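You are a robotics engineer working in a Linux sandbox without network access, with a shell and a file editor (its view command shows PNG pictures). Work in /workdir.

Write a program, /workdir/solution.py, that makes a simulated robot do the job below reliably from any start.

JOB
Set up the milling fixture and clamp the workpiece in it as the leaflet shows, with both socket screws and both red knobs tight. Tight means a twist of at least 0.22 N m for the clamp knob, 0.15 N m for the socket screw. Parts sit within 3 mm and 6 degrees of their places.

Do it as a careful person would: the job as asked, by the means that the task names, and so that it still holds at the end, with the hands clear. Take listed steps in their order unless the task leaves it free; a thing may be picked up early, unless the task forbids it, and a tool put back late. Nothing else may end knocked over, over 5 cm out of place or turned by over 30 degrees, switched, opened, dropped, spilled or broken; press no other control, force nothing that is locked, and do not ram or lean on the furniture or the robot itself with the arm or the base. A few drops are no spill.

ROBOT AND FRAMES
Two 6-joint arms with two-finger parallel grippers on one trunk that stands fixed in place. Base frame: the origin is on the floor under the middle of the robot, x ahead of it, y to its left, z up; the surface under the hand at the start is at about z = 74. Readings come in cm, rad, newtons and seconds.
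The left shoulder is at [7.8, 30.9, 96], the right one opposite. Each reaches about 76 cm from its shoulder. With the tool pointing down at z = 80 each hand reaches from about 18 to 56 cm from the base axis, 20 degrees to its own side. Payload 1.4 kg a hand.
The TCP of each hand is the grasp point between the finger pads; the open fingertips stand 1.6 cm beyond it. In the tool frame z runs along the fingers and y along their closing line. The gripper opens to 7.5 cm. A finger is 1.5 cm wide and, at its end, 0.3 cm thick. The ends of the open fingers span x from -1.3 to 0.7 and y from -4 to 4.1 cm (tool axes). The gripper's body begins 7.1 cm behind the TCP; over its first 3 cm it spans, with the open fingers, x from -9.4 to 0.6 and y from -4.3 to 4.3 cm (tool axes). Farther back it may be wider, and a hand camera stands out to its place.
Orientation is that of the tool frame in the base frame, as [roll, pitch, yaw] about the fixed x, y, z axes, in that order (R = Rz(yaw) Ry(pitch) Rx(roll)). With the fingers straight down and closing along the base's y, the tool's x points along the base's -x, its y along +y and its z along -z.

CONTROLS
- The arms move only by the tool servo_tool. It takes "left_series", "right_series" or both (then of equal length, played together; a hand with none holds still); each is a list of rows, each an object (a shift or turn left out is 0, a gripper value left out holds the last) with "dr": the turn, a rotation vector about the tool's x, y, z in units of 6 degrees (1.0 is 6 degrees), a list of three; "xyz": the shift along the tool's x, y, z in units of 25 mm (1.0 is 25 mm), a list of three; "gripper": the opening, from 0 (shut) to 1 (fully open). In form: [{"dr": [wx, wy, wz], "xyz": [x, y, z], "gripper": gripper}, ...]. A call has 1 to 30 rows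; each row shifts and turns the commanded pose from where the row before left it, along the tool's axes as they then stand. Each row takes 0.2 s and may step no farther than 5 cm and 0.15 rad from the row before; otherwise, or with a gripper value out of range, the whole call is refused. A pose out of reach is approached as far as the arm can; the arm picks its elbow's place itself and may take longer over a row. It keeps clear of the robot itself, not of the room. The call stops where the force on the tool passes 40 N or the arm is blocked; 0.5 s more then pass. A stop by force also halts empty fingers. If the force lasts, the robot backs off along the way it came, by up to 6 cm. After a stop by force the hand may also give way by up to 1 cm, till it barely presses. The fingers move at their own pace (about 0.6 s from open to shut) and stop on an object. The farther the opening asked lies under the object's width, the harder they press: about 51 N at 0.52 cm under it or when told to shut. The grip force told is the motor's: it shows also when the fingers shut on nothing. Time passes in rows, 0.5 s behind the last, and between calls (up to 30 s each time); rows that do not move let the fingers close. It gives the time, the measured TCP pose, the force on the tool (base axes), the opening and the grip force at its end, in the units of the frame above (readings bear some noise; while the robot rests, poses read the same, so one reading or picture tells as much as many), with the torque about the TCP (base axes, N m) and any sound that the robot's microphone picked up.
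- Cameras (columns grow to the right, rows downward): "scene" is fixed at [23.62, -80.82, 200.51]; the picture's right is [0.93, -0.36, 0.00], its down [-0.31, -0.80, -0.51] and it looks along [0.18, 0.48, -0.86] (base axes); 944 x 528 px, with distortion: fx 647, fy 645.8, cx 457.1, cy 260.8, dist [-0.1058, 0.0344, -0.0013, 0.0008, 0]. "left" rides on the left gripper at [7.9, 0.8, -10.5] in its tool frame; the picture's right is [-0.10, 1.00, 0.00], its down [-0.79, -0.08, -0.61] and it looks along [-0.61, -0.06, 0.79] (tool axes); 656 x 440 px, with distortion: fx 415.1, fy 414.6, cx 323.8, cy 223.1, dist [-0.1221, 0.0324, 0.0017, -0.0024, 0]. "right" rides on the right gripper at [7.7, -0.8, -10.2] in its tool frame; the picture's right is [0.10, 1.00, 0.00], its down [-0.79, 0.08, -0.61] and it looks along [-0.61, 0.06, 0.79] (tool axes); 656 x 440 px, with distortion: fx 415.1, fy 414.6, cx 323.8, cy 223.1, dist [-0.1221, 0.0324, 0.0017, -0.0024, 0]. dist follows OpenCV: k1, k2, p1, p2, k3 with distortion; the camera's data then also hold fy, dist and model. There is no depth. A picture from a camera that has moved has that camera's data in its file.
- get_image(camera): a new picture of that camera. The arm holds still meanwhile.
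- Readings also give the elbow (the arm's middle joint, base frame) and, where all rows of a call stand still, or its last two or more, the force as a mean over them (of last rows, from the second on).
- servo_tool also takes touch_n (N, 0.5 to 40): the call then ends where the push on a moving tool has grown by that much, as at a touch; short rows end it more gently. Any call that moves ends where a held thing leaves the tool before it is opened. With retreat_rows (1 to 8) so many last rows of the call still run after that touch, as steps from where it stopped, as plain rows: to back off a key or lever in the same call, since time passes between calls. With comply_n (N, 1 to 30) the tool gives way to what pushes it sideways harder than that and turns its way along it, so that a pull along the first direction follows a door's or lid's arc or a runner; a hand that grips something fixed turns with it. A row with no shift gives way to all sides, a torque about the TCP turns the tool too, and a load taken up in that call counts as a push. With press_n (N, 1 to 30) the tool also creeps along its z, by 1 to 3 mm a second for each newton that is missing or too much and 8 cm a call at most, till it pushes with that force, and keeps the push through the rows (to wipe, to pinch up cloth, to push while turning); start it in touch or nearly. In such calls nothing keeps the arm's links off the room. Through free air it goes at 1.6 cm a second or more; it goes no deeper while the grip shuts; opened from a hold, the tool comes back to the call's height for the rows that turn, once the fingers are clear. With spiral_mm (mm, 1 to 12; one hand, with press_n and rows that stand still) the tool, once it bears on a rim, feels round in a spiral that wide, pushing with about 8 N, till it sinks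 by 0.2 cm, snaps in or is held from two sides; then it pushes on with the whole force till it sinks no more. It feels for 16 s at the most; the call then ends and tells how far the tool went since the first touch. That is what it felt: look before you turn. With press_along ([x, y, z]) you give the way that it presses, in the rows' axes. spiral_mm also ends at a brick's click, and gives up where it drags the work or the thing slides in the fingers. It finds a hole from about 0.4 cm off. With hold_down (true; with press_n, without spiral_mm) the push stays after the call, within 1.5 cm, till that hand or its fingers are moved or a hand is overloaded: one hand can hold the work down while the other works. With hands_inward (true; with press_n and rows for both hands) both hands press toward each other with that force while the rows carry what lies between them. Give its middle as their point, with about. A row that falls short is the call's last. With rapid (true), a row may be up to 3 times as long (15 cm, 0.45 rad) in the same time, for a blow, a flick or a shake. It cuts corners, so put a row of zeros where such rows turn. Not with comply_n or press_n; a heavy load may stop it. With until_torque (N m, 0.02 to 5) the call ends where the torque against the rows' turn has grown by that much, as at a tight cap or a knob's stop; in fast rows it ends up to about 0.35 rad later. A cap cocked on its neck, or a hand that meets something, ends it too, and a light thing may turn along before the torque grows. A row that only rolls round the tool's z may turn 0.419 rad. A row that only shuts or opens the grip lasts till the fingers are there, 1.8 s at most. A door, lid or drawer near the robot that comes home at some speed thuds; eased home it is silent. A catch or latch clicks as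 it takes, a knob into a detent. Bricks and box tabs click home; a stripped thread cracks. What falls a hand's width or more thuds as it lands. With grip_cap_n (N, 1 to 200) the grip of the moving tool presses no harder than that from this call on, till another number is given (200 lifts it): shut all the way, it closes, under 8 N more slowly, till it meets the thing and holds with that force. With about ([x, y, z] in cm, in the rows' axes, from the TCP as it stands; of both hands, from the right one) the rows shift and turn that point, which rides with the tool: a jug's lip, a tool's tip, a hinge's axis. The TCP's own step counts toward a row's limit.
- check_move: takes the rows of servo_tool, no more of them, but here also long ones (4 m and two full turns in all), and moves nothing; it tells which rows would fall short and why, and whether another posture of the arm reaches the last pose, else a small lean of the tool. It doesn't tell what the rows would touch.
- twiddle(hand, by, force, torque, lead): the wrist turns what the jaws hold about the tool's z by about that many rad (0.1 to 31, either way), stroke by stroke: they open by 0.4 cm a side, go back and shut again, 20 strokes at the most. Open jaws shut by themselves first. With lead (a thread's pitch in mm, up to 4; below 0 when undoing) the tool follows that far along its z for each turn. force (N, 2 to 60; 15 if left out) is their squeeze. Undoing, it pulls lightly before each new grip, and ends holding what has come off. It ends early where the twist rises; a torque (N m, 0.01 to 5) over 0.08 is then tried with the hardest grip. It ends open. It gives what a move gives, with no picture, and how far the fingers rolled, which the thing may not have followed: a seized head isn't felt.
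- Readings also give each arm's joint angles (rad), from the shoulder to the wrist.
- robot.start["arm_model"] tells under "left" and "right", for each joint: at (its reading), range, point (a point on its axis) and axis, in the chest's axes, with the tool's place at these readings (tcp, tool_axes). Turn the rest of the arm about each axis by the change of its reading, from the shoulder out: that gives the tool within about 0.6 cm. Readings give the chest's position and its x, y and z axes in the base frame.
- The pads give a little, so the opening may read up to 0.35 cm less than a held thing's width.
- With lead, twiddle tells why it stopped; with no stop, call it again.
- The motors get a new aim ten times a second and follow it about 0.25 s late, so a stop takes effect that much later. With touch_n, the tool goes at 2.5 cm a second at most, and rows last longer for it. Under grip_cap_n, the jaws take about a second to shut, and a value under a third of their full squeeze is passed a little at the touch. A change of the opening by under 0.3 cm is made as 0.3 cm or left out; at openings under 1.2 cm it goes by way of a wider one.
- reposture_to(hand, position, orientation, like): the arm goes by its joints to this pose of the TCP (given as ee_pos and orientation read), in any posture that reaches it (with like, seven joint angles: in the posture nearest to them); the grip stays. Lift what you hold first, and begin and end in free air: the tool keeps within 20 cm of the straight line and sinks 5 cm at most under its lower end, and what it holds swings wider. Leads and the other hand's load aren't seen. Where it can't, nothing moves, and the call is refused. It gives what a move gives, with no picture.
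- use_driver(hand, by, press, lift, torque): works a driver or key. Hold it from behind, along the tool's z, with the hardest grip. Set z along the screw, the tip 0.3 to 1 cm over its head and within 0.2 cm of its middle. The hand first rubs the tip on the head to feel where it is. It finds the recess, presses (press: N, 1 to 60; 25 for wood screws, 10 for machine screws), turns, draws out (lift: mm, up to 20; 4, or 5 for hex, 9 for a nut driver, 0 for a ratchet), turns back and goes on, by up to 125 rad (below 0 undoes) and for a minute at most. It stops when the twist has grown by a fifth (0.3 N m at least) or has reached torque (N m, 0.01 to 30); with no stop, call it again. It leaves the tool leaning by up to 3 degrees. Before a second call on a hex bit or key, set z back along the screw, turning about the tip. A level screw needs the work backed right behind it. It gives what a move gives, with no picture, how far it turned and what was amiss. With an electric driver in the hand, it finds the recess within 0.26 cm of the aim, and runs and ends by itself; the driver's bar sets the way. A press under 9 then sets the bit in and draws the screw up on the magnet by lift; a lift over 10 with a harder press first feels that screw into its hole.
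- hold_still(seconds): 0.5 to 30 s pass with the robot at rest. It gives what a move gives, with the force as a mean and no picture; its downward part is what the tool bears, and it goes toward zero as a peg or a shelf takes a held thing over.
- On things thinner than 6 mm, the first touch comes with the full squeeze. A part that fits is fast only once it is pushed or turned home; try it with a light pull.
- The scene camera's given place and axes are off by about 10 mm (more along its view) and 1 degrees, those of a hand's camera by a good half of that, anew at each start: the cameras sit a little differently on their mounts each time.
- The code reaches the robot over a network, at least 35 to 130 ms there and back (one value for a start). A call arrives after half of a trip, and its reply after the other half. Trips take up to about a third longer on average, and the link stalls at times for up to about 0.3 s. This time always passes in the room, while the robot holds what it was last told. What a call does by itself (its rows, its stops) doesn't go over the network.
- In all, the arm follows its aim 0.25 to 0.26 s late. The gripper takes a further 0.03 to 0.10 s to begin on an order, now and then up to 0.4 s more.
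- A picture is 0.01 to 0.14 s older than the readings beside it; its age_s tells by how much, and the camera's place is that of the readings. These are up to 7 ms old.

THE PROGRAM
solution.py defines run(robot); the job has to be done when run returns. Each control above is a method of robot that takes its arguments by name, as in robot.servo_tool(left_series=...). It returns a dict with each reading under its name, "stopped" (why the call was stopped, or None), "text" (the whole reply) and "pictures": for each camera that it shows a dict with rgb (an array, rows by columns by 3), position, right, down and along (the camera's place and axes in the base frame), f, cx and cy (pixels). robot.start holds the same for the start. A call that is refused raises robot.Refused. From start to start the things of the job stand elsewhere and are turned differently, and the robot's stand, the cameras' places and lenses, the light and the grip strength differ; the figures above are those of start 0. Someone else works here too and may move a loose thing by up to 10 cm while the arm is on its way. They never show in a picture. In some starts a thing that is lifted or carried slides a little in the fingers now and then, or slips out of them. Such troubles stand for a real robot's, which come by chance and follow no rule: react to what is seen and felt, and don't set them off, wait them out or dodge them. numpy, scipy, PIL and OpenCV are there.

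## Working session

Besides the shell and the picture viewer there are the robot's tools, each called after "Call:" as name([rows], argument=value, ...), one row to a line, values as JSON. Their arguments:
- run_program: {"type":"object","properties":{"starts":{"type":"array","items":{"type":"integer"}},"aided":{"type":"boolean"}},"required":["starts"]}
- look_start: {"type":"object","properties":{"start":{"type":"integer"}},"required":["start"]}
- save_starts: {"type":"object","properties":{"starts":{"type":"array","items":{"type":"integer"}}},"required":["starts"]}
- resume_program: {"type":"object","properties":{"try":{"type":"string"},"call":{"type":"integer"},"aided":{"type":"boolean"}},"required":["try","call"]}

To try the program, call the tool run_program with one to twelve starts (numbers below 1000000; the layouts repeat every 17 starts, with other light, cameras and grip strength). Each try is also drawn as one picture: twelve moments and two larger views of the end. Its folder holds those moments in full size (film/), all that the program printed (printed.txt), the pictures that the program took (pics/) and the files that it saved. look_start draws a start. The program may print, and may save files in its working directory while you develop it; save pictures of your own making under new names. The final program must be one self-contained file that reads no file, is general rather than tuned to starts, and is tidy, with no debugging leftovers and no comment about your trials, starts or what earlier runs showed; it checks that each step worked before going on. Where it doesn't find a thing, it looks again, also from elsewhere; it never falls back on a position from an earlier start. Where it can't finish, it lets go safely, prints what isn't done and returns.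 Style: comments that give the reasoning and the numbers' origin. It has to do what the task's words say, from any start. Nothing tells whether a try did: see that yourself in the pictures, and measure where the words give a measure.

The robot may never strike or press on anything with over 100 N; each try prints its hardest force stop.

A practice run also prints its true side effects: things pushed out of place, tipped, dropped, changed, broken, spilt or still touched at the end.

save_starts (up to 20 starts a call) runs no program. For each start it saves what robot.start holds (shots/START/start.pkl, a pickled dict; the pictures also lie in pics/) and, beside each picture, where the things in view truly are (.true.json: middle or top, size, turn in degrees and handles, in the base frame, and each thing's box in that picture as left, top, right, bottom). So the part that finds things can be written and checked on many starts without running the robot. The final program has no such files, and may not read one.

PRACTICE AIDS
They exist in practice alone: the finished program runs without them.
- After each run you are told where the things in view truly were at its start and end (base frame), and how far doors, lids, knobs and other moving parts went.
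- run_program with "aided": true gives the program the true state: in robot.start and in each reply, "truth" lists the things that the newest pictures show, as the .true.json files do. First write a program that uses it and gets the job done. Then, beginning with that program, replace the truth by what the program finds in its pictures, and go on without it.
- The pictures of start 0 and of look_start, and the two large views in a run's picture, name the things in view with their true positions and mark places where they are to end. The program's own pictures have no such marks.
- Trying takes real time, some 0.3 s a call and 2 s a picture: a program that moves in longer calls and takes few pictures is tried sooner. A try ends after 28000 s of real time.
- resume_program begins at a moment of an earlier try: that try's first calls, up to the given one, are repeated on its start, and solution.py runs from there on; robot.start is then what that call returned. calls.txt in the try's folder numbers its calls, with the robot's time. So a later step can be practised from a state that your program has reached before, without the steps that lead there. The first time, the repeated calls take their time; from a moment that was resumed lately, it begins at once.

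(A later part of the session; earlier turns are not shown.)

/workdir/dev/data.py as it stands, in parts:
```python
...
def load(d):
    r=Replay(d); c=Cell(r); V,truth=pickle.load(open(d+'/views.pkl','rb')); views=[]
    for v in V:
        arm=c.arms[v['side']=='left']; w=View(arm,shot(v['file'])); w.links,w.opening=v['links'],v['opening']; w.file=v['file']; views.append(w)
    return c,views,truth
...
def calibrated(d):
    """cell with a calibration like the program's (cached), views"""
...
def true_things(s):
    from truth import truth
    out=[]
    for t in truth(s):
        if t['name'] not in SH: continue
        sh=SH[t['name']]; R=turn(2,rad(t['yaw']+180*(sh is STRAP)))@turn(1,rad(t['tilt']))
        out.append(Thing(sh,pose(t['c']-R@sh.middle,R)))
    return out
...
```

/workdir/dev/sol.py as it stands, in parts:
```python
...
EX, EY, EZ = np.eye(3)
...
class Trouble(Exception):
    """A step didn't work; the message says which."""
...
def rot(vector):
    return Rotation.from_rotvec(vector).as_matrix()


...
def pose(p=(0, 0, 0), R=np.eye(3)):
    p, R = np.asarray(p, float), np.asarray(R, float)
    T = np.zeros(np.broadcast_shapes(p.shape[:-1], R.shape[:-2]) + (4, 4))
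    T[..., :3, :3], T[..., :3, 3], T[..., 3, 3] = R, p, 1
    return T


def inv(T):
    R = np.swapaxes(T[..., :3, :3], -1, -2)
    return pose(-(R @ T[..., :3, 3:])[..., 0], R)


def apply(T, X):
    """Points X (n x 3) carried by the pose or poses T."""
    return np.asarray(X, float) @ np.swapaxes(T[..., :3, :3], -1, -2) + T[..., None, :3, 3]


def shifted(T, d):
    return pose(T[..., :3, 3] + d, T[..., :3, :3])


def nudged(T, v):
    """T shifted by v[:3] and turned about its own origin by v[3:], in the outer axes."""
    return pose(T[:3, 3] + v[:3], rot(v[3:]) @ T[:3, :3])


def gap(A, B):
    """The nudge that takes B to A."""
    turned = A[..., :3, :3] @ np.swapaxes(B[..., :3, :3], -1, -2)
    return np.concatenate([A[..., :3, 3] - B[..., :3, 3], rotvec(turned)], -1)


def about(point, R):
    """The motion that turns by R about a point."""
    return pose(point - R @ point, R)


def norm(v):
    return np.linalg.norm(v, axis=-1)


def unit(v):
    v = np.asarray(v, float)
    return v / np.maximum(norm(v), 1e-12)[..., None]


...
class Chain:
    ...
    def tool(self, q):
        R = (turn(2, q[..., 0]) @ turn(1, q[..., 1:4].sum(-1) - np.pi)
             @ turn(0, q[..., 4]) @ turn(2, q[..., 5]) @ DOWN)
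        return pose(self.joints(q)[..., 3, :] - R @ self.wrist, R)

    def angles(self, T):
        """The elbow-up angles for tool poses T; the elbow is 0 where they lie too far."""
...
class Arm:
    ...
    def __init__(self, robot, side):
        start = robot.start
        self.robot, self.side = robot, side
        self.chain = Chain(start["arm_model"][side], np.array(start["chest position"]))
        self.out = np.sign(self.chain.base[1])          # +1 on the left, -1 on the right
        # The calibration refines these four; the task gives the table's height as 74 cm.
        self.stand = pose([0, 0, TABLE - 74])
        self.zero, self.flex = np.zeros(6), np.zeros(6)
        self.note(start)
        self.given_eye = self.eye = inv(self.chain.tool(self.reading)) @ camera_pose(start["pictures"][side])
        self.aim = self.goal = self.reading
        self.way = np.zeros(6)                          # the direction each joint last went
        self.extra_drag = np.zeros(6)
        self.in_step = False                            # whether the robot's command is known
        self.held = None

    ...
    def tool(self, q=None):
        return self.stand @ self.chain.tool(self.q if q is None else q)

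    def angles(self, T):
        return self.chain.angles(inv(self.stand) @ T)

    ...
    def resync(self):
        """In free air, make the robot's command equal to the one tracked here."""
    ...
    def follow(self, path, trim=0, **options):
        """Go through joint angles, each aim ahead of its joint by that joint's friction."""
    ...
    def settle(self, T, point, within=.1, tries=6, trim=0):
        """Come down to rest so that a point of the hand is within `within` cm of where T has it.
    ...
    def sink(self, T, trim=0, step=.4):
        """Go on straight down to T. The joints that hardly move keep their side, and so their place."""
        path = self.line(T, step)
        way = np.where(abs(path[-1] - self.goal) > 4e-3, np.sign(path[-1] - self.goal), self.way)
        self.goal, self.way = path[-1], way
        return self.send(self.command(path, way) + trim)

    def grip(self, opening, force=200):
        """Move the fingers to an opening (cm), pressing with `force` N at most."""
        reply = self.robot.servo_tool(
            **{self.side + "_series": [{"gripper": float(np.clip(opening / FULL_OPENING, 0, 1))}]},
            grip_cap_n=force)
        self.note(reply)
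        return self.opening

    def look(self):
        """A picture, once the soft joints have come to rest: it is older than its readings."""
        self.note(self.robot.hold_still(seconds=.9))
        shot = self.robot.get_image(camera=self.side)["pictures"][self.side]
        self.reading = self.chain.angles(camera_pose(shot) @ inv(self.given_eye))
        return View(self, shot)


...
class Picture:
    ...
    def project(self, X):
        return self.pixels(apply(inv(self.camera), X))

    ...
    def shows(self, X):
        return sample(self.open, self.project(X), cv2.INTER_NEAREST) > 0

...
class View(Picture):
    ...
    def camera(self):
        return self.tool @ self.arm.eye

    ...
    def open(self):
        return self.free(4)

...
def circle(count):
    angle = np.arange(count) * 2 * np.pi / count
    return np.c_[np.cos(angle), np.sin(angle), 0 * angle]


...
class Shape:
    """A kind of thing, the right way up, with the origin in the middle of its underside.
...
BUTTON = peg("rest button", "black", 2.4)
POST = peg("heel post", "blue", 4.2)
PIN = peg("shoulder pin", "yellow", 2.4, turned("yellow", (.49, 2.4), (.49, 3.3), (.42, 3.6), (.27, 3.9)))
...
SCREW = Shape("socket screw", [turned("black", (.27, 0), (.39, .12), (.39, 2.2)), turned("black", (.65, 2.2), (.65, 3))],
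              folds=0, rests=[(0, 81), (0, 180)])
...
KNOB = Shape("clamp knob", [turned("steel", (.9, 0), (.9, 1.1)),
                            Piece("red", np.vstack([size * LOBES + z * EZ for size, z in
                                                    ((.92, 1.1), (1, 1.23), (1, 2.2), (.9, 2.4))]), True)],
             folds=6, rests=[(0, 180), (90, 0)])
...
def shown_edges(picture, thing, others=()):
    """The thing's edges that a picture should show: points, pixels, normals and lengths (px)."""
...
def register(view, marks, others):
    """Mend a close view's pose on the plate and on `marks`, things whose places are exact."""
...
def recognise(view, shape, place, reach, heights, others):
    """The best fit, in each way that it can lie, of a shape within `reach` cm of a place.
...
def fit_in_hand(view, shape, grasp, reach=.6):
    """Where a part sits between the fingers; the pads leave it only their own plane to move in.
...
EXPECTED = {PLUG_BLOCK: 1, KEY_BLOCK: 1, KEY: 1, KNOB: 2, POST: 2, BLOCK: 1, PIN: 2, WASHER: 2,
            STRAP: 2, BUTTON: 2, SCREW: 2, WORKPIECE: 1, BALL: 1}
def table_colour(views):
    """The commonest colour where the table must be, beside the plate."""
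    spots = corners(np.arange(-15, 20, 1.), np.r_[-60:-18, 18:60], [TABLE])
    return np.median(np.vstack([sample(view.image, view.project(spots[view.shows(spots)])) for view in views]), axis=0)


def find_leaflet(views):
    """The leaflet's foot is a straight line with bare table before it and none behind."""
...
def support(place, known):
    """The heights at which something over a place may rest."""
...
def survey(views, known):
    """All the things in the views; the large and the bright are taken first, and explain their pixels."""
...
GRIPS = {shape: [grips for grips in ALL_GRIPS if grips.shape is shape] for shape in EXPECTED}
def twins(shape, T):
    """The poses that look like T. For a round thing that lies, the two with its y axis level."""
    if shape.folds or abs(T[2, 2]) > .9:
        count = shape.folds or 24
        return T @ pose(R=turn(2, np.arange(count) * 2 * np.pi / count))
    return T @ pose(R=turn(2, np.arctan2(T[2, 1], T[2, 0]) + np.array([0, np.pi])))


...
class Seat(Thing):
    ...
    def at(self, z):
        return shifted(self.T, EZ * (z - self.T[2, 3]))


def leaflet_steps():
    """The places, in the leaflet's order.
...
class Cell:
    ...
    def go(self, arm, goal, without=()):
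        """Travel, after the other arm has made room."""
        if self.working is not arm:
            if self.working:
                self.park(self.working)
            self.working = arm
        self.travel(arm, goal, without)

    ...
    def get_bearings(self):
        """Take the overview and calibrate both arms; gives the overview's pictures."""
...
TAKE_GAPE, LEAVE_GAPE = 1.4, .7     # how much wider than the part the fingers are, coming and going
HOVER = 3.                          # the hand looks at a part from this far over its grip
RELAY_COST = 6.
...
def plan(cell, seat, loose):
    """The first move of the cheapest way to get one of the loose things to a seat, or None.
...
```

```bash
cd /workdir && sed -i 's/^HOVER = 3\.  /HOVER = 3.5 /' dev/src/78_moves.py && cat > dev/src/80_hands.py <<'E'
# --------------------------------------------------------------------------- taking and placing parts

def nearest_twin(shape, T, like):
    """Of the poses that look like T, the one that is turned least from `like`."""
    if shape.folds:
        copies = twins(shape, T)
        return copies[(copies[:, :3, :3] * like[:3, :3]).sum((1, 2)).argmax()]
    axis = np.cross(like[:3, 2], T[:3, 2])
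    return pose(T[:3, 3], rot(unit(axis) * np.arctan2(norm(axis), like[:3, 2] @ T[:3, 2])) @ like[:3, :3])


def levelled(thing):
    """The thing's pose, turned about its middle into the nearest way in which it can rest."""
    R = thing.T[:3, :3]
    if thing.shape.folds:
        up = max((rest[2] for rest in thing.shape.rests), key=lambda up: up @ R[2])
    else:
        height = min((rest[2, 2] for rest in thing.shape.rests), key=lambda z: abs(z - R[2, 2]))
        up = np.r_[unit(R[2, :2]) * np.sqrt(max(1 - height ** 2, 0)), height]
    axis = np.cross(R @ up, EZ)
    return about(thing.middle, rot(unit(axis) * np.arcsin(min(norm(axis), 1)))) @ thing.T


class Hands(Cell):
    def others(self, thing):
        return [other for other in self.things if other is not thing]

    def take(self, move):
        """Pick the move's thing up; False where it lies otherwise than the plan assumed."""
        arm, thing, shape = move.arm, move.thing, move.thing.shape
        arm.grip(move.width + TAKE_GAPE)
        self.go(arm, arm.angles(shifted(move.start @ move.grip, HOVER * EZ)))
        view = arm.look()
        others = self.others(thing)
        fits = recognise(view, shape, thing.middle, 1.2, support(thing.middle, others), others)
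        quality, seen = fits[0]
        LOG('take', shape.name, arm.side, f'cost {move.cost:.1f} lean {np.degrees(np.arccos(-arm.tool()[2,2])):.0f}', 'q', np.array([f[0] for f in fits]), 'off', seen.middle - thing.middle, view=view, things=[seen])
        if quality < .42:
            raise Trouble(f"the {shape.name} isn't where it was")
        thing.T = levelled(seen)
        start = nearest_twin(shape, thing.T, move.start)
        off = gap(start, move.start)
        if norm(off[:3]) > 1.5 or norm(off[3:]) > .25:
            return False
        T = start @ move.grip
        tips = apply(T, [[0, 0, 1.3]])[0]
        trim = arm.settle(shifted(T, (HOVER - .7) * EZ), tips + (HOVER - .7) * EZ, .15, 4)
        arm.sink(T, trim)
        miss = gap(inv(T) @ arm.tool(), np.eye(4))
        arm.grip(0)
        after = gap(inv(T) @ arm.tool(), np.eye(4))
        LOG('  grip miss', miss * [1, 1, 1, 57, 57, 57], 'after', after[:3], 'opening', arm.opening, arm.squeeze)
        if not move.width - .5 < arm.opening < move.width + .3:
            arm.grip(move.width + TAKE_GAPE)
            arm.follow(arm.line(shifted(T, HOVER * EZ)))
            return False
        arm.held, arm.width = thing, move.width
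        arm.grasp = inv(nudged(np.eye(4), miss * [1, 0, 1, 0, 1, 0])) @ inv(move.grip)
        arm.follow(arm.line(shifted(T, HOVER * EZ)))
        return True

    def inspect(self, arm, on_plate):
        """Look at the part in the hand, and at the plate under it."""
        view, thing = arm.look(), arm.held
        quality, grasp = fit_in_hand(view, thing.shape, arm.grasp)
        change = gap(grasp, arm.grasp) * [1, 1, 1, 57, 57, 57]
        if quality > .35:
            arm.grasp = grasp
        thing.T = view.tool @ arm.grasp
        fit = None
        if on_plate:
            marks = self.studs + [other for other in self.things if other in self.exact]
            fit = register(view, marks, [other for other in self.things if other not in marks and other is not self.plate])
            before = thing.T
            thing.T = view.tool @ arm.grasp
            fit = fit[0], round(fit[1], 2), thing.T[:3, 3] - before[:3, 3]
        LOG(f'  hand q {quality:.2f}', change, 'open', arm.opening, 'reg', fit, view=view, things=[thing] + (self.studs if on_plate else []))
        return view

    def let_go(self, arm, rise):
        arm.grip(arm.width + LEAVE_GAPE)
        arm.held = None
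        arm.follow(arm.line(shifted(arm.tool(arm.goal), rise * EZ)))
        arm.resync()

    def lay_down(self, move):
        arm, thing = move.arm, move.thing
        self.go(arm, arm.angles(shifted(move.end @ inv(arm.grasp), 2 * EZ)))
        self.inspect(arm, False)
        end = nearest_twin(thing.shape, move.end, thing.T)
        T = end @ inv(arm.grasp)
        arm.sink(shifted(T, -.25 * EZ), arm.settle(shifted(T, EZ), end[:3, 3] + EZ, .2, 2))
        thing.T = arm.tool() @ arm.grasp
        LOG('  laid', gap(thing.T, end))
        thing.T = shifted(levelled(thing), EZ * (end[2, 3] - thing.T[2, 3]))
        self.let_go(arm, HOVER)

    def insert(self, move):
        arm, thing, seat = move.arm, move.thing, move.seat
        lifted = lambda T, z: shifted(T, EZ * (z - T[2, 3]))
        self.go(arm, arm.angles(lifted(move.end, seat.entry + 1) @ inv(arm.grasp)))
        view = self.inspect(arm, True)
        trim = 0
        for attempt in range(5):
            end = nearest_twin(thing.shape, seat.T, thing.T)
            tool_at = lambda z: inv(view.mend) @ lifted(end, z) @ inv(arm.grasp)
            part = lambda: view.mend @ arm.tool() @ arm.grasp
            trim = arm.settle(tool_at(seat.entry + .5), lifted(end, seat.entry + .5)[:3, 3], .07, trim=trim)
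            a = gap(part(), end)
            arm.sink(tool_at(max(seat.entry - .7, seat.start - .2)), trim, .2)
            b = gap(part(), end)
            LOG('  probe', a[:2], round(part()[2, 3] - seat.entry, 2), b[:2], b[3:] * 57, arm.force)
            if seat.entry == seat.start or part()[2, 3] < seat.entry - .3:
                break
            view = self.inspect(arm, True)
            LOG('   stuck at', thing.T[:3, 3] - seat.at(seat.entry)[:3, 3])
            arm.grasp = inv(view.tool) @ shifted(thing.T, (thing.T[:3, 3] - view.camera[:3, 3]) * np.clip((seat.entry - thing.T[2, 3]) / (thing.T[2, 3] - view.camera[2, 3]), -.02, .02))
            arm.follow(arm.line(tool_at(seat.entry + .8)))
        else:
            raise Trouble(f"the {thing.shape.name} won't go in")
        if seat.entry != seat.start:
            arm.sink(tool_at(seat.start - .4), trim)
        LOG('  down', part()[:3, 3] - seat.at(seat.start)[:3, 3], arm.force)
        thing.T = lifted(end, seat.start)
        return view


E
cat > dev/rec.py <<'E'
import pickle, time, os, sys, traceback, io
np.set_printoptions(precision=2, suppress=True, linewidth=200)
class Rec:
    """dev only: logs replies"""
    def __init__(self, robot, first=0):
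        self.r=robot; self.Refused=robot.Refused; self.start=robot.start; self.log=[]; self.last=robot.start; self.first=first; self.pics=0; DEV['robot']=self
    def __getattr__(self, name):
        if name.startswith('__') or name in ('r','log'): raise AttributeError(name)
        def call(**k):
            try: x=getattr(self.r,name)(**k)
            except self.Refused as e:
                self.log.append((name,k,'REFUSED '+str(e))); LOG('REFUSED',name,e); raise
            y={a:b for a,b in x.items() if a!='pictures'}
            y['pictures']={c:{a:b for a,b in p.items() if a!='rgb'} for c,p in (x.get('pictures') or {}).items()}
            self.log.append((name,k,y))
            if 't' in x: self.last=x
            self.reply=x
            if x.get('stopped'): LOG('    STOPPED',x['stopped'])
            return x
        return call
    @property
    def n(self): return self.first+sum(not isinstance(x[2],str) for x in self.log)
    def dump(self):
        pickle.dump((dict(self.start),self.log),open('log.pkl','wb')); open('dev.txt','w').write('\n'.join(DEV['lines'])+'\n')
DEV={'lines':[],'robot':None,'pic':0}
def _names():
    out={}
    for k,v in globals().items():
        if isinstance(v,Shape) or (isinstance(v,type) and v.__module__==Shape.__module__): out[id(v)]=k
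    return out
def dumps(x):
    names=_names(); f=io.BytesIO()
    class P(pickle.Pickler):
        def persistent_id(self,o):
            if isinstance(o,Rec): return 'ROBOT'
            if isinstance(o,View): o.__dict__.pop('image',None); o.__dict__.pop('open',None)
            return names.get(id(o))
    P(f).dump(x); return f.getvalue()
def loads(b,robot=None):
    class U(pickle.Unpickler):
        def persistent_load(self,k): return robot if k=='ROBOT' else globals()[k]
    return U(io.BytesIO(b)).load()
def checkpoint(x,tag=''):
    n=DEV['robot'].n; open(f'ck_{n}.pkl','wb').write(dumps(x)); LOG(f'== ck {n} {tag}')
def LOG(*a,view=None,things=()):
    r=DEV['robot']
    if r is None: return
    line=f"{r.n:4d} {r.last.get('t',0):6.0f} "+' '.join(f'{x:.2f}' if isinstance(x,float) else str(x) for x in a)
    if view is not None:
        DEV['pic']+=1; line+=f" #{DEV['pic']}"
        im=cv2.resize(view.rgb,None,fx=2,fy=2,interpolation=cv2.INTER_CUBIC); im=(255*(im/255.)**.7).astype(np.uint8)
        for t in things:
            for u,v in shown_edges(view,t)[1]*2+.5: im[max(int(v),0):int(v)+2,max(int(u),0):int(u)+2]=(255,0,255)
        u,v=(view.project([things[0].middle])[0]*2).astype(int) if things else view.size
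        u,v=np.clip(u,260,im.shape[1]-260),np.clip(v,220,im.shape[0]-220)
        im=np.ascontiguousarray(im[v-220:v+220,u-260:u+260]); cv2.putText(im,f"#{DEV['pic']}",(5,20),0,.7,(255,255,0),2)
        cv2.imwrite(f"o_{DEV['pic']}.jpg",im[:,:,::-1])
        open(f"v_{DEV['pic']}.pkl",'wb').write(dumps((view,things)))
    DEV['lines'].append(line)
def guarded(robot,f):
    try: f()
    except Exception as e: LOG(traceback.format_exc()[-900:]); print(repr(e))
    finally: robot.dump()
E
cat > dev/e5.py <<'E'
def run(robot):
    robot=Rec(robot)
    def job():
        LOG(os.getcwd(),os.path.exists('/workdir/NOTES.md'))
        c=Hands(robot); c.exact=[]
        views=c.get_bearings(); c.surveyed=True
        c.things.append(find_leaflet(views))
        found=survey(views,c.things)
        for shape,n in EXPECTED.items():
            own=sorted([f for f in found if f[1].shape is shape],key=lambda f:-f[0])
            LOG(shape.name,[(round(float(x),2),t.middle) for x,t in own])
            c.things+=[t for _,t in own[:n]]
        c.steps=leaflet_steps(); c.done=[]
        for step in c.steps:
            for seat in step:
                if seat.shape in (SCREW,KNOB): continue
                checkpoint(c,seat.shape.name)
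                for k in range(6):
                    loose=[t for t in c.things if t.shape is seat.shape and t not in c.done]
                    m=plan(c,seat,loose) if loose else None
                    if m is None: LOG('no plan'); break
                    if not c.take(m): continue
                    if m.seat:
                        c.insert(m); c.let_go(m.arm,3); c.done.append(m.thing); seat.part=m.thing
                        if seat.shape in (PIN,POST,BUTTON): c.exact.append(m.thing)
                        break
                    c.lay_down(m)
        checkpoint(c,'end')
    guarded(robot,job)
E
cat > dev/build.sh <<'E'
#!/bin/bash
cd /workdir; cat dev/src/*.py "$@" > solution.py; cat dev/src/*.py dev/rec.py > dev/sol.py; python3 -m py_compile solution.py
E
dev/build.sh dev/rec.py dev/e5.py; cat > dev/u.py <<'E'
# offline smoke test of the new functions on recorded close-ups
from data import *
c,views=calibrated('runs/014_start9')
for arm in c.arms: arm.table=table_colour([v for v in views if v.arm is arm][:14])
import time
things=true_things(9); t0=time.time(); n=0
for t in things[:17]:
    p=t.middle; oth=[o for o in things if o is not t]+[c.plate]; out=[]
    for v in views:
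        d=v.camera[:3,3]-p
        if not(norm(d)<19 and v.shows(p+t.shape.radius*.7*circle(8)).mean()>.8 and apply(inv(v.camera),[p])[0,2]>0): continue
        f=recognise(v,t.shape,p+[.3,-.3,0],1.2,support(p,oth),oth); n+=1
        u=f[0][1]; u.T=levelled(u)
        out.append(f"e{np.degrees(np.arcsin(unit(d)[2])):.0f} {f[0][0]:.2f}/{f[1][0] if len(f)>1 else 0:.2f} t{np.degrees(np.arccos(u.T[2,2])):.0f} {norm(u.middle-p):.1f}"+(f" y{np.degrees(np.arctan2(u.T[1,2],u.T[0,2])):.0f}" if t.shape is SCREW else ''))
    print(t.shape.name[-6:],' | '.join(out[:5]))
print((time.time()-t0)/n)
for v in views:
    if norm(v.camera[:3,3])<22:
        b=v.camera.copy(); print(register(v,c.studs,things),gap(v.camera,b)[:3],apply(v.mend,[[0,0,0]]))
print(fit_in_hand(v,PIN,inv(GRIPS[PIN][0].poses[800]))[0])
len(dumps(c)); loads(dumps(c))
E
python3 dev/u.py
```

```text
button e24 0.71/0.47 t0 0.3 | e15 0.60/0.44 t0 0.2 | e78 0.87/0.48 t0 0.2
button e12 0.77/0.44 t0 0.4 | e62 0.78/0.46 tnan 0.3 | e79 0.89/0.49 t0 0.5 | e12 0.68/0.35 t0 0.6 | e13 0.68/0.40 t0 0.6
er pin e14 0.57/0.41 t0 0.6 | e40 0.69/0.37 tnan 0.1 | e70 0.76/0.28 tnan 0.2
er pin e19 0.65/0.41 t0 0.4 | e16 0.63/0.48 tnan 0.4 | e55 0.66/0.60 t0 0.4
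l post e14 0.69/0.54 t0 0.4 | e9 0.75/0.58 t0 0.3 | e82 0.83/0.60 t0 0.2
l post e23 0.72/0.35 t0 0.3 | e24 0.64/0.45 t0 0.4 | e29 0.78/0.46 tnan 0.4 | e20 0.75/0.42 t0 0.2 | e25 0.72/0.47 t0 0.3
g ball e30 0.52/0.30 t0 0.4 | e80 0.52/0.25 t0 0.4 | e15 0.51/0.25 t0 0.3
kpiece e23 0.46/0.00 t0 0.5 | e37 0.25/0.00 t0 0.5
 clamp e19 0.80/0.73 t0 0.3 | e22 0.70/0.56 t0 0.2 | e15 0.76/0.71 t0 0.2 | e79 0.80/0.76 t0 0.1
washer e27 0.72/0.00 t0 0.3 | e27 0.71/0.00 tnan 0.3 | e36 0.78/0.00 t0 0.4
 clamp e20 0.84/0.77 t0 0.6 | e75 0.79/0.72 tnan 0.3 | e63 0.79/0.66 t0 0.4 | e15 0.75/0.65 t0 0.4
 block e47 0.87/0.57 t0 0.1 | e18 0.70/0.42 t0 0.2 | e73 0.81/0.57 tnan 0.1
p knob e75 0.90/0.44 t0 0.4 | e19 0.75/0.36 t0 0.4 | e26 0.74/0.42 tnan 0.3
p knob e32 0.76/0.43 t0 0.2 | e23 0.76/0.48 t0 0.2 | e15 0.77/0.39 t0 0.2 | e69 0.88/0.46 t0 0.3
 screw e68 0.81/0.27 t81 0.4 y138 | e18 0.80/0.19 t81 0.6 y137 | e24 0.52/0.20 t81 0.5 y145
 screw e24 0.55/0.16 t81 0.8 y-164
washer e74 0.77/0.00 tnan 0.3 | e17 0.79/0.00 t0 0.2 | e53 0.76/0.00 t0 0.2
0.1388578074319022
(np.int64(283), np.float64(0.6770334928229665)) [0.01 0.11 0.17] [[-0.06  0.15  0.12]]
(np.int64(88), np.float64(0.4631578947368421)) [-0.01  0.08 -0.04] [[-0.    0.1  -0.12]]
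(np.int64(162), np.float64(0.35604395604395606)) [-0.01  0.07  0.11] [[0.07 0.11 0.18]]
(np.int64(6), np.float64(0.08108108108108109)) [0. 0. 0.] [[0. 0. 0.]]
(np.int64(20), np.float64(0.2777777777777778)) [0. 0. 0.] [[0. 0. 0.]]
(0, 0) [0. 0. 0.] [[0. 0. 0.]]
(np.int64(5), np.float64(0.19230769230769232)) [0. 0. 0.] [[0. 0. 0.]]
(np.int64(110), np.float64(0.5188679245283019)) [-0.12  0.07 -0.04] [[-0.1   0.25 -0.08]]
(0, 0) [0. 0. 0.] [[0. 0. 0.]]
(np.int64(43), np.float64(0.14982578397212543)) [0. 0. 0.] [[0. 0. 0.]]
(np.int64(7), np.float64(0.05511811023622047)) [0. 0. 0.] [[0. 0. 0.]]
(np.int64(240), np.float64(0.6349206349206349)) [-0.05 -0.01 -0.01] [[-0.06 -0.01 -0.05]]
(0, 0) [0. 0. 0.] [[0. 0. 0.]]
(0, 0) [0. 0. 0.] [[0. 0. 0.]]
(0, 0) [0. 0. 0.] [[0. 0. 0.]]
(0, 0) [0. 0. 0.] [[0. 0. 0.]]
(np.int64(81), np.float64(0.7714285714285715)) [-0.15  0.08  0.01] [[-0.26  0.18 -0.04]]
(np.int64(154), np.float64(0.7162790697674418)) [ 0.03  0.05 -0.07] [[-0.01  0.17  0.01]]
(np.int64(14), np.float64(0.18181818181818182)) [0. 0. 0.] [[0. 0. 0.]]
0.08100273133069925/workdir/dev/u.py:14: RuntimeWarning: invalid value encountered in arccos
  out.append(f"e{np.degrees(np.arcsin(unit(d)[2])):.0f} {f[0][0]:.2f}/{f[1][0] if len(f)>1 else 0:.2f} t{np.degrees(np.arccos(u.T[2,2])):.0f} {norm(u.middle-p):.1f}"+(f" y{np.degrees(np.arctan2(u.T[1,2],u.T[0,2])):.0f}" if t.shape is SCREW else ''))
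```

Call:
run_program(starts=[0,9,4])

```text
start 0: the program ran to its end; ended at 401 s after 212 calls; force stops 0; side effects: none; picture: runs/015_start0/film.png
truly, at the start (base frame, cm): rest button middle [56.0, 19.0, 75.2], turned -86.0 degrees; rest button middle [43.6, 13.3, 75.2], turned -178.0 degrees; shoulder pin middle [61.1, 23.4, 75.9], turned 106.0 degrees; shoulder pin middle [54.6, 13.0, 75.9], turned 173.0 degrees; heel post middle [32.3, 36.0, 76.1], turned 127.0 degrees; heel post middle [37.0, 10.3, 76.1], turned -26.0 degrees; tooling ball middle [62.5, 30.4, 76.1], turned -54.0 degrees; aluminum workpiece middle [62.9, 9.9, 74.9], turned -131.0 degrees; strap clamp middle [31.6, -9.9, 74.6], turned 115.0 degrees; thick washer middle [56.5, -53.5, 74.4], turned 152.0 degrees; strap clamp middle [34.8, -43.7, 74.6], turned 113.0 degrees; thick washer middle [65.0, -24.8, 74.4], turned -133.0 degrees; setting block middle [46.4, -30.0, 74.8], turned 67.0 degrees; clamp knob middle [36.5, -22.0, 75.2], turned 49.0 degrees; clamp knob middle [44.1, -41.9, 75.2], turned -138.0 degrees; socket screw middle [37.9, -29.4, 74.5], turned -153.0 degrees
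truly, at the end (base frame, cm): rest button middle [56.0, 19.0, 75.2], turned -86.0 degrees; rest button middle [43.6, 13.3, 75.2], turned -178.0 degrees; shoulder pin middle [45.2, -8.8, 76.7], turned 104.0 degrees; shoulder pin middle [48.2, -1.2, 76.7], turned -172.0 degrees; heel post middle [32.3, 36.0, 76.1], turned 127.0 degrees; heel post middle [37.0, 10.3, 76.1], turned -26.0 degrees; tooling ball middle [62.5, 30.4, 76.1], turned -54.0 degrees; aluminum workpiece middle [62.9, 9.9, 74.9], turned -131.0 degrees; strap clamp middle [31.6, -9.9, 74.6], turned 115.0 degrees; thick washer middle [56.5, -53.5, 74.4], turned 152.0 degrees; strap clamp middle [34.8, -43.7, 74.6], turned 113.0 degrees; thick washer middle [65.0, -24.8, 74.4], turned -133.0 degrees; setting block middle [53.2, -0.4, 76.8], turned 90.0 degrees; clamp knob middle [36.5, -22.0, 75.2], turned 49.0 degrees; clamp knob middle [44.1, -41.9, 75.2], turned -138.0 degrees; socket screw middle [37.9, -29.4, 74.5], turned -153.0 degrees
Trouble("the rest button isn't where it was")

start 9: the program ran to its end; ended at 502 s after 261 calls; force stops 0; side effects: fixture button is still touched; picture: runs/015_start9/film.png
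truly, at the start (base frame, cm): rest button middle [44.1, 15.7, 75.2], turned -60.0 degrees; rest button middle [36.7, 0.1, 75.2], turned -71.0 degrees; shoulder pin middle [55.7, 22.1, 75.9], turned 135.0 degrees; shoulder pin middle [61.6, 10.7, 75.9], turned -131.0 degrees; heel post middle [36.9, 24.0, 76.1], turned 145.0 degrees; heel post middle [35.3, 30.4, 76.1], turned 138.0 degrees; tooling ball middle [35.8, 34.4, 76.1], turned -30.0 degrees; aluminum workpiece middle [66.5, 20.6, 74.9], turned 119.0 degrees; strap clamp middle [42.7, -20.5, 74.6], turned 158.0 degrees; thick washer middle [68.7, -11.8, 74.4], turned -102.0 degrees; strap clamp middle [38.2, 6.6, 74.6], turned -154.0 degrees; setting block middle [51.8, -20.1, 74.8], turned 166.0 degrees; clamp knob middle [36.4, -50.3, 75.2], turned 159.0 degrees; clamp knob middle [42.4, -11.6, 75.2], turned 87.0 degrees; socket screw middle [55.6, -53.5, 74.5], turned -103.0 degrees; socket screw middle [65.1, -3.8, 74.5], turned -49.0 degrees
truly, at the end (base frame, cm): rest button middle [53.6, -3.7, 77.2], turned -2.0 degrees; rest button middle [50.2, 3.8, 76.0], turned -55.0 degrees; shoulder pin middle [53.2, 3.8, 76.7], turned 147.0 degrees; shoulder pin middle [50.2, -3.8, 76.7], turned -177.0 degrees; heel post middle [36.9, 24.0, 76.1], turned 145.0 degrees; heel post middle [35.3, 30.4, 76.1], turned 138.0 degrees; tooling ball middle [35.8, 34.4, 76.1], turned -30.0 degrees; aluminum workpiece middle [66.5, 20.6, 74.9], turned 119.0 degrees; strap clamp middle [42.7, -20.5, 74.6], turned 158.0 degrees; thick washer middle [68.7, -11.8, 74.4], turned -102.0 degrees; strap clamp middle [38.2, 6.6, 74.6], turned -154.0 degrees; thick washer middle [49.3, -32.6, 74.4], turned -120.0 degrees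; setting block middle [58.2, 4.9, 76.8], turned 89.0 degrees; clamp knob middle [36.4, -50.3, 75.2], turned 159.0 degrees; clamp knob middle [42.4, -11.6, 75.2], turned 87.0 degrees; socket screw middle [55.6, -53.5, 74.5], turned -103.0 degrees
Trouble("the rest button won't go in")

start 4: the program ran to its end; ended at 551 s after 278 calls; force stops 0; side effects: fixture button is still touched; picture: runs/015_start4/film.png
truly, at the start (base frame, cm): rest button middle [61.3, 13.2, 75.2], turned 100.0 degrees; shoulder pin middle [33.3, 5.3, 75.9], turned 175.0 degrees; shoulder pin middle [52.3, 21.8, 75.9], turned -83.0 degrees; heel post middle [29.3, 5.6, 76.1], turned 91.0 degrees; heel post middle [24.0, 4.1, 76.1], turned -130.0 degrees; tooling ball middle [26.4, 0.5, 76.1], turned 107.0 degrees; aluminum workpiece middle [51.4, 12.2, 74.9], turned -47.0 degrees; strap clamp middle [26.7, -8.2, 74.6], turned -78.0 degrees; thick washer middle [58.9, -23.0, 74.4], turned -52.0 degrees; strap clamp middle [37.0, -62.4, 74.6], turned 28.0 degrees; thick washer middle [42.5, -39.0, 74.4], turned 105.0 degrees; setting block middle [44.0, -29.3, 74.8], turned 10.0 degrees; clamp knob middle [30.2, -47.4, 75.2], turned 160.0 degrees; clamp knob middle [27.7, -23.8, 75.2], turned 19.0 degrees; socket screw middle [46.0, -53.1, 74.5], turned -29.0 degrees; socket screw middle [32.9, -28.4, 74.5], turned -140.0 degrees
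truly, at the end (base frame, cm): rest button middle [42.8, -14.0, 78.0], turned 23.0 degrees; rest button middle [40.2, -6.2, 76.0], turned 19.0 degrees; shoulder pin middle [32.9, 0.0, 74.8], turned 176.0 degrees; shoulder pin middle [40.2, -13.8, 76.7], turned -164.0 degrees; heel post middle [29.3, 5.6, 76.1], turned 91.0 degrees; heel post middle [24.0, 4.1, 76.1], turned -130.0 degrees; tooling ball middle [26.4, 0.5, 76.1], turned 107.0 degrees; aluminum workpiece middle [51.4, 12.2, 74.9], turned -47.0 degrees; strap clamp middle [26.7, -8.2, 74.6], turned -78.0 degrees; thick washer middle [58.9, -23.0, 74.4], turned -52.0 degrees; strap clamp middle [37.0, -62.4, 74.6], turned 28.0 degrees; thick washer middle [42.5, -39.0, 74.4], turned 105.0 degrees; setting block middle [48.3, -5.7, 76.8], turned 89.0 degrees; clamp knob middle [30.2, -47.4, 75.2], turned 160.0 degrees; clamp knob middle [27.7, -23.8, 75.2], turned 19.0 degrees; socket screw middle [46.0, -53.1, 74.5], turned -29.0 degrees
Trouble("the rest button won't go in")
```

```bash
cd /workdir && ls runs/015_start0 | head -30 | tr '\n' ' '; for s in 0 9; do echo; grep -v "^ *[0-9]* *[0-9]* [a-z ]* \[(" runs/015_start$s/dev.txt | cut -c1-190; done
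```

```text
calls.txt ck_133.pkl ck_154.pkl ck_189.pkl ck_208.pkl dev.txt film film.png log.pkl o_1.jpg o_2.jpg o_3.jpg o_4.jpg o_5.jpg o_6.jpg o_7.jpg o_8.jpg o_9.jpg pics printed.txt solution.py v_1.pkl v_2.pkl v_3.pkl v_4.pkl v_5.pkl v_6.pkl v_7.pkl v_8.pkl v_9.pkl 
   0      0 /workdir/runs/015_start0 True
 133    212 tooling ball []
 133    212 == ck 133 setting block
 139    255 take setting block right cost 1.5 lean 36 q [0.84 0.45] off [ 0.19 -0.04  0.12] #1
 144    266   grip miss [-0.23  0.1  -0.02  0.21  0.23  0.17] after [-0.35  0.11  0.05] opening 5.92 51.00
 148    272   hand q 0.63 [ 0.01  0.04  0.06 -0.   -0.23 -0.03] open 5.92 reg (np.int64(60), np.float64(0.28), array([0., 0., 0.])) #2
 152    281   probe [ 0.04 -0.03] 0.05 [0.12 0.04] [ 0.04 -0.34 -0.41] [-0.8  0.   0.4]
 152    281   down [0.12 0.04 0.05] [-0.8  0.   0.4]
 154    284 == ck 154 shoulder pin
 160    302 take shoulder pin left cost 2.8 lean 30 q [0.57 0.34] off [ 0.09 -0.12 -0.1 ] #3
 164    310   grip miss [-0.02  0.05 -0.15  0.14 -0.04 -0.06] after [-0.06  0.02 -0.12] opening 1.44 50.60
 168    317   hand q 0.52 [ 0.05  0.01 -0.07  0.    0.79  0.07] open 1.44 reg (np.int64(207), np.float64(0.58), array([0.13, 0.05, 0.  ])) #4
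 172    326   probe [0.02 0.04] -0.15 [-0.   -0.06] [ 0.19 -0.16 -0.  ] [-2.3  0.5  1.9]
 174    328   hand q 0.20 [ 0.56  0.33 -0.27  0.   11.41 -0.  ] open 1.44 reg (np.int64(184), np.float64(0.59), array([ 0.17,  0.04, -0.01])) #5
 174    328    stuck at [-0.   0.  -0.8]
 179    339   probe [-0.01 -0.01] 0.14 [ 0.31 -0.16] [-0.09 -0.61  0.08] [-1.1  0.5  4.1]
 181    340   hand q 0.29 [ 0.74  0.17 -0.34  0.02 15.04 -0.13] open 1.44 reg (np.int64(187), np.float64(0.62), array([0.16, 0.03, 0.09])) #6
 181    340    stuck at [ 0.34 -0.16  0.21]
 186    352   probe [-0.03 -0.04] -0.64 [-0.04 -0.07] [-0.18 -0.02  0.03] [ 0.  -0.6  0.4]
 187    353   down [ 0.   -0.1   0.13] [-1.   0.9  3.1]
 189    355 == ck 189 shoulder pin
 193    364 take shoulder pin left cost 2.8 lean 54 q [0.63 0.37] off [ 0.1  -0.07 -0.18] #7
 196    369   grip miss [ 0.29 -0.07 -0.13  0.3   0.51 -0.09] after [ 0.2  -0.04 -0.1 ] opening 1.44 51.90
 200    377   hand q 0.58 [ 0.07  0.03 -0.04 -0.03 -0.52  0.69] open 1.44 reg (np.int64(169), np.float64(0.45), array([ 0.09,  0.02, -0.07])) #8
 205    389   probe [ 0.02 -0.01] -0.50 [-0.02 -0.03] [ 0.12  0.23 -0.05] [ 0.3 -0.7  0.8]
 206    390   down [ 0.01 -0.07  0.04] [-2.5  1.5  3.8]
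 208    393 == ck 208 rest button
 212    401 take rest button left cost 2.8 lean 24 q [0.36 0.28 0.27] off [-0.68  0.55 -0.08] #9
 212    401 Traceback (most recent call last):
  File "solution.py", line 1826, in guarded
    try: f()
         ~^^
  File "solution.py", line 1850, in job
    if not c.take(m): continue
           ~~~~~~^^^
  File "solution.py", line 1677, in take
    raise Trouble(f"the {shape.name} isn't where it was")
<run_path>.Trouble: the rest button isn't where it was


   0      0 /workdir/runs/015_start9 True
 133    212 == ck 133 setting block
 138    256 take setting block right cost 1.9 lean 42 q [0.83 0.41] off [0.22 0.21 0.16] #1
 141    263   grip miss [-0.09  0.14  0.   -0.09  0.05  0.14] after [-0.03  0.16  0.1 ] opening 5.92 52.80
 145    271   hand q 0.54 [ 0.32 -0.   -0.25  0.07 13.26 -0.46] open 5.92 reg (np.int64(61), np.float64(0.36), array([-0.  ,  0.1 , -0.07])) #2
 152    289   probe [-0.28  0.06] 0.04 [-0.16  0.14] [ 0.05 -0.08 -0.02] [-1.1 -2.   1.8]
 152    289   down [-0.16  0.14  0.04] [-1.1 -2.   1.8]
 154    292 == ck 154 shoulder pin
 160    310 take shoulder pin left cost 2.8 lean 29 q [0.59 0.37] off [-0.22  0.13 -0.08] #3
 165    320   grip miss [ 0.01  0.05 -0.08  0.02  0.17  0.09] after [-0.02  0.04 -0.07] opening 1.44 52.80
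 169    328   hand q 0.44 [-0.12  0.02  0.09  0.01 -0.06 -0.19] open 1.44 reg (np.int64(185), np.float64(0.55), array([0.11, 0.06, 0.09])) #4
 173    337   probe [0.03 0.01] -0.50 [-0.02 -0.02] [ 0.1  -0.16 -0.13] [ 0.2 -0.8  1.3]
 174    338   down [-0.   -0.04  0.09] [-1.4  0.2  5.6]
 176    341 == ck 176 shoulder pin
 180    348 take shoulder pin left cost 4.0 lean 30 q [0.56 0.49 0.42 0.4  0.35 0.24] off [-0.2  -0.17 -0.33] #5
 184    356   grip miss [ 0.02 -0.12 -0.01 -0.1  -0.08 -0.06] after [-0.01 -0.15  0.03] opening 1.44 52.90
 188    363   hand q 0.48 [-0.3  -0.01  0.01 -0.   -0.94 -0.21] open 1.44 reg (np.int64(176), np.float64(0.61), array([0.07, 0.14, 0.06])) #6
 194    379   probe [0.06 0.01] -0.64 [-0.03 -0.16] [-0.11  0.21 -0.24] [0.2 0.  1.3]
 195    380   down [-0.01 -0.18  0.07] [-1.6  2.1  5. ]
 197    383 == ck 197 rest button
 201    389 take rest button left cost 2.8 lean 24 q [0.73 0.47 0.41] off [ 0.4  -0.03  0.08] #7
 205    398   grip miss [ 0.11 -0.09 -0.1  -0.18  0.16  0.19] after [ 0.01 -0.15 -0.05] opening 1.44 53.00
 209    403   hand q 0.53 [ 0.18 -0.05 -0.08  0.    1.56 -0.01] open 1.44 reg (np.int64(272), np.float64(0.55), array([0.1 , 0.04, 0.05])) #8
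 215    418   probe [-0.02 -0.02] -0.51 [ 0.15 -0.1 ] [-0.28 -0.45  0.27] [-0.1 -0.5  1.6]
 216    420   down [ 0.17 -0.11 -0.07] [-0.7 -0.2  3.7]
 218    422 == ck 218 rest button
 222    431 take rest button left cost 2.9 lean 30 q [0.77 0.47 0.46] off [ 0.1  -0.31 -0.05] #9
 226    439   grip miss [ 0.08 -0.03 -0.01  0.46 -0.01  0.11] after [0.07 0.02 0.01] opening 1.44 53.20
 230    448   hand q 0.55 [-0.1  -0.04  0.04 -0.    0.34  0.04] open 1.44 reg (np.int64(63), np.float64(0.12), array([0., 0., 0.])) #10
 237    466   probe [-0.07  0.06] -0.24 [ 0.17 -0.17] [-0.31 -0.58 -0.17] [0.5 0.2 1.5]
 239    467   hand q 0.37 [ 0.31 -0.12 -0.13  0.    9.37 -0.08] open 1.44 reg (np.int64(129), np.float64(0.24), array([0., 0., 0.])) #11
 239    467    stuck at [-0.2  -0.22 -0.43]
 242    473   probe [ 0.   -0.01] -0.04 [ 0.23 -0.19] [-0.43 -0.51 -0.06] [-0.5  0.4  2.5]
 244    475   hand q 0.24 [-0.13 -0.27 -0.05  0.   -1.79 -0.  ] open 1.44 reg (np.int64(151), np.float64(0.29), array([0., 0., 0.])) #12
 244    475    stuck at [ 0.29 -0.17 -0.11]
 247    481   probe [0.01 0.04] 0.09 [ 0.38 -0.19] [-0.52 -1.05 -0.09] [-0.4  0.5  2.7]
 249    482   hand q 0.34 [  0.19  -0.18   0.67   0.   -18.55   0.02] open 1.44 reg (np.int64(65), np.float64(0.13), array([0., 0., 0.])) #13
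 249    482    stuck at [ 0.44 -0.21 -0.01]
 253    491   probe [-0.05  0.02] 0.07 [ 0.2  -0.17] [-0.04 -0.8   0.25] [-0.4  0.6  2.9]
 255    492   hand q 0.27 [ 0.27 -0.31 -0.47  0.01  7.32 -0.06] open 1.44 reg (np.int64(74), np.float64(0.15), array([0., 0., 0.])) #14
 255    492    stuck at [ 0.41 -0.35 -0.01]
 258    498   probe [-0.03 -0.06] 0.09 [ 0.37 -0.34] [-0.49 -1.2   0.19] [-0.2 -0.1  1.7]
 260    500   hand q 0.28 [ 0.33 -0.27 -0.58  0.    7.96 -0.  ] open 1.44 reg (np.int64(113), np.float64(0.22), array([0., 0., 0.])) #15
 260    500    stuck at [ 0.42 -0.34  0.02]
 261    502 Traceback (most recent call last):
  File "solution.py", line 1826, in guarded
    try: f()
         ~^^
  File "solution.py", line 1852, in job
    c.insert(m); c.let_go(m.arm,3); c.done.append(m.thing); seat.part=m.thing
    ~~~~~~~~^^^
  File "solution.py", line 1758, in insert
    raise Trouble(f"the {thing.shape.name} won't go in")
<run_path>.Trouble: the rest button won't go in
```

```bash
cd /workdir && cat runs/015_start4/dev.txt | sed 's/array//g' | cut -c1-190
```

```text
   0      0 /workdir/runs/015_start4 True
 133    212 plug block [(0.73, ([-6.9 , 29.79, -1.  ]))]
 133    212 key block [(0.68, ([ 16.86, -27.09,  -0.5 ]))]
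 133    212 hex key [(0.66, ([ 16.32, -32.34,   3.5 ]))]
 133    212 clamp knob [(0.77, ([-11.49, -37.45,  -0.8 ])), (0.76, ([-14.11, -13.74,  -0.8 ]))]
 133    212 heel post [(0.73, ([-12.53,  15.43,   0.1 ])), (0.69, ([-17.92,  14.16,   0.1 ]))]
 133    212 setting block [(0.77, ([  2.23, -19.42,  -1.2 ]))]
 133    212 shoulder pin [(0.57, ([10.2 , 31.71, -0.05])), (0.53, ([-8.58, 15.05, -0.05]))]
 133    212 washer [(0.67, ([ 17.16, -13.12,  -1.6 ])), (0.61, ([  0.78, -29.1 ,  -1.6 ]))]
 133    212 strap clamp [(0.74, ([ -4.69, -52.63,  -1.4 ])), (0.7, ([-15.15,   1.66,  -1.4 ]))]
 133    212 rest button [(0.7, ([19.49, 23.14, -0.8 ])), (0.65, ([-17.83,  31.24,  -0.8 ]))]
 133    212 socket screw [(0.7, ([  4.34, -43.09,  -1.4 ])), (0.63, ([ -9.  , -18.42,  -1.4 ]))]
 133    212 workpiece [(0.68, ([ 9.42, 22.15, -1.1 ]))]
 133    212 tooling ball [(0.42, ([-15.52,  10.58,   0.09]))]
 133    212 == ck 133 setting block
 139    251 take setting block right cost 1.4 lean 12 q [0.83 0.52] off [0.09 0.02 0.16] #1
 142    256   grip miss [ 0.15  0.13  0.05 -0.4   0.06 -0.63] after [0.1  0.12 0.07] opening 2.32 51.70
 146    262   hand q 0.73 [-0.    0.01  0.    0.   -0.29  0.21] open 2.32 reg (np.int64(124), np.float64(0.74), ([-0.14,  0.07, -0.1 ])) #2
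 153    280   probe [ 0.03 -0.12] -0.05 [-0.02 -0.08] [ 0.16 -0.02 -0.18] [0.8 0.3 5.7]
 153    280   down [-0.02 -0.08 -0.05] [0.8 0.3 5.7]
 155    282 == ck 155 shoulder pin
 159    292 take shoulder pin right cost 2.8 lean 30 q [0.65 0.36] off [0.25 0.5  0.02] #3
 165    304   grip miss [ 0.01  0.08  0.06 -0.03  0.19  0.13] after [-0.06  0.02  0.1 ] opening 1.44 51.80
 166    306     STOPPED stopped in row 5 (right hand): the held thing left the tool; the commanded pose is now the measured one
 170    314   hand q 0.17 [ 0.56  0.1   0.36 -0.   -0.36  0.03] open 0.00 reg (np.int64(220), np.float64(0.66), ([ 0.02,  0.07, -0.13])) #4
 175    325   probe [-0.04 -0.02] -0.65 [0.08 0.  ] [-0.02  0.05 -0.02] [-0.5 -0.3  1. ]
 176    326   down [ 0.03 -0.03 -0.28] [0.6 0.6 0.9]
 178    333 == ck 178 shoulder pin
 183    349 take shoulder pin left cost 2.8 lean 30 q [0.64 0.35] off [ 0.28 -0.13 -0.18] #5
 188    359   grip miss [ 0.08  0.15 -0.07 -0.15  0.13 -0.05] after [ 0.07  0.14 -0.03] opening 1.46 52.10
 192    368   hand q 0.27 [ 0.14 -0.31 -0.02 -0.    2.94  0.  ] open 1.46 reg (np.int64(57), np.float64(0.27), ([0., 0., 0.])) #6
 197    380   probe [0.   0.08] -0.60 [-0.11 -0.23] [-0.53  0.07 -0.38] [ 0.2 -0.5  1.1]
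 198    381   down [-0.11 -0.23 -0.02] [-1.   0.5  4.1]
 200    384 == ck 200 rest button
 207    406 take rest button right cost 2.8 lean 30 q [0.72 0.44 0.43] off [0.21 0.2  0.02] #7
 211    414   grip miss [-0.06  0.04 -0.12 -0.03 -0.02 -0.17] after [-0.17  0.05 -0.07] opening 1.46 51.70
 215    423   hand q 0.55 [ 0.03 -0.01 -0.09 -0.    1.21 -0.2 ] open 1.46 reg (np.int64(90), np.float64(0.31), ([-0.08, -0.07, -0.08])) #8
 219    431   probe [0.05 0.  ] -0.67 [-0.03  0.01] [ 0.21 -0.05  0.02] [0.1 1.2 0.7]
 220    432   down [0.03 0.04 0.02] [-0.7 -0.6  5.1]
 222    435 == ck 222 rest button
 228    453 take rest button left cost 2.9 lean 48 q [0.63 0.5  0.38] off [ 0.07 -0.34 -0.13] #9
 232    460   grip miss [ 0.06 -0.03  0.03 -0.03  0.02  0.13] after [ 0.02 -0.04  0.06] opening 1.44 52.00
 236    469   hand q 0.38 [ 0.54 -0.17 -0.45 -0.   12.83  0.01] open 1.44 reg (np.int64(155), np.float64(0.41), ([ 0.15,  0.15, -0.02])) #10
 242    484   probe [-0.02  0.02] -0.23 [-0.23  0.15] [ 0.35  0.44 -0.16] [-1.2  3.1  6.3]
 244    485   hand q 0.54 [-0.07  0.17  0.12 -0.   -0.21  0.14] open 1.43 reg (np.int64(102), np.float64(0.24), ([0., 0., 0.])) #11
 244    485    stuck at [-0.35 -0.2  -0.11]
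 251    502   probe [-0.01  0.  ] -0.14 [ 0.02 -0.04] [-0.12  0.25  0.08] [-1.5  2.   3.5]
 253    504   hand q 0.57 [-0.16 -0.01  0.34  0.    0.09  0.07] open 1.43 reg (np.int64(99), np.float64(0.23), ([0., 0., 0.])) #12
 253    504    stuck at [-0.18 -0.4  -0.1 ]
 259    518   probe [-0.01  0.02] -0.18 [ 0.02 -0.02] [-0.07  0.23  0.34] [-0.4  1.1  4.3]
 261    519   hand q 0.56 [-0.19 -0.01  0.33  0.01 -2.96  0.14] open 1.43 reg (np.int64(122), np.float64(0.28), ([0., 0., 0.])) #13
 261    519    stuck at [-0.13 -0.43 -0.04]
 269    539   probe [0.02 0.17] -0.16 [ 0.11 -0.  ] [-0.27 -0.46 -0.41] [-0.7  2.6  4.1]
 271    540   hand q 0.60 [-0.02 -0.    0.16 -0.02  2.96  0.21] open 1.43 reg (np.int64(152), np.float64(0.31), ([ 0.05,  0.03, -0.  ])) #14
 271    540    stuck at [ 0.   -0.13 -0.15]
 275    548   probe [-0.02 -0.01] -0.12 [ 0.06 -0.07] [ 0.02 -0.01  0.16] [-0.5  0.3  2.9]
 277    550   hand q 0.58 [-0.12 -0.01  0.27  0.   -0.07  0.1 ] open 1.44 reg (np.int64(108), np.float64(0.26), ([0., 0., 0.])) #15
 277    550    stuck at [-0.15 -0.36 -0.05]
 278    551 Traceback (most recent call last):
  File "solution.py", line 1826, in guarded
    try: f()
         ~^^
  File "solution.py", line 1852, in job
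    c.insert(m); c.let_go(m.arm,3); c.done.append(m.thing); seat.part=m.thing
    ~~~~~~~~^^^
  File "solution.py", line 1758, in insert
    raise Trouble(f"the {thing.shape.name} won't go in")
<run_path>.Trouble: the rest button won't go in
```

```bash
cd /workdir && cat > dev/sheet.py <<'E'
import sys,cv2,numpy as np,glob
ims=[]
for a in sys.argv[1:]:
    d,ks=a.split(':'); d=glob.glob(f'/workdir/runs/{d}')[0] if '_' in d else a
    for k in ks.split(','):
        im=cv2.imread(f'{d}/o_{k}.jpg'); cv2.putText(im,d.split('/')[-1],(60,20),0,.6,(0,255,255),1); ims.append(im)
n=3 if len(ims)<10 else 4
while len(ims)%n: ims.append(ims[0]*0)
im=np.vstack([np.hstack(ims[i:i+n]) for i in range(0,len(ims),n)])
if n==4: im=cv2.resize(im,None,fx=.77,fy=.77,interpolation=cv2.INTER_AREA)
cv2.imwrite('/workdir/v/a.png',im)
E
python3 dev/sheet.py 015_start0:4,5,9 015_start9:2,10,11 015_start4:6,10,11 && echo ok
```

```text
ok
```

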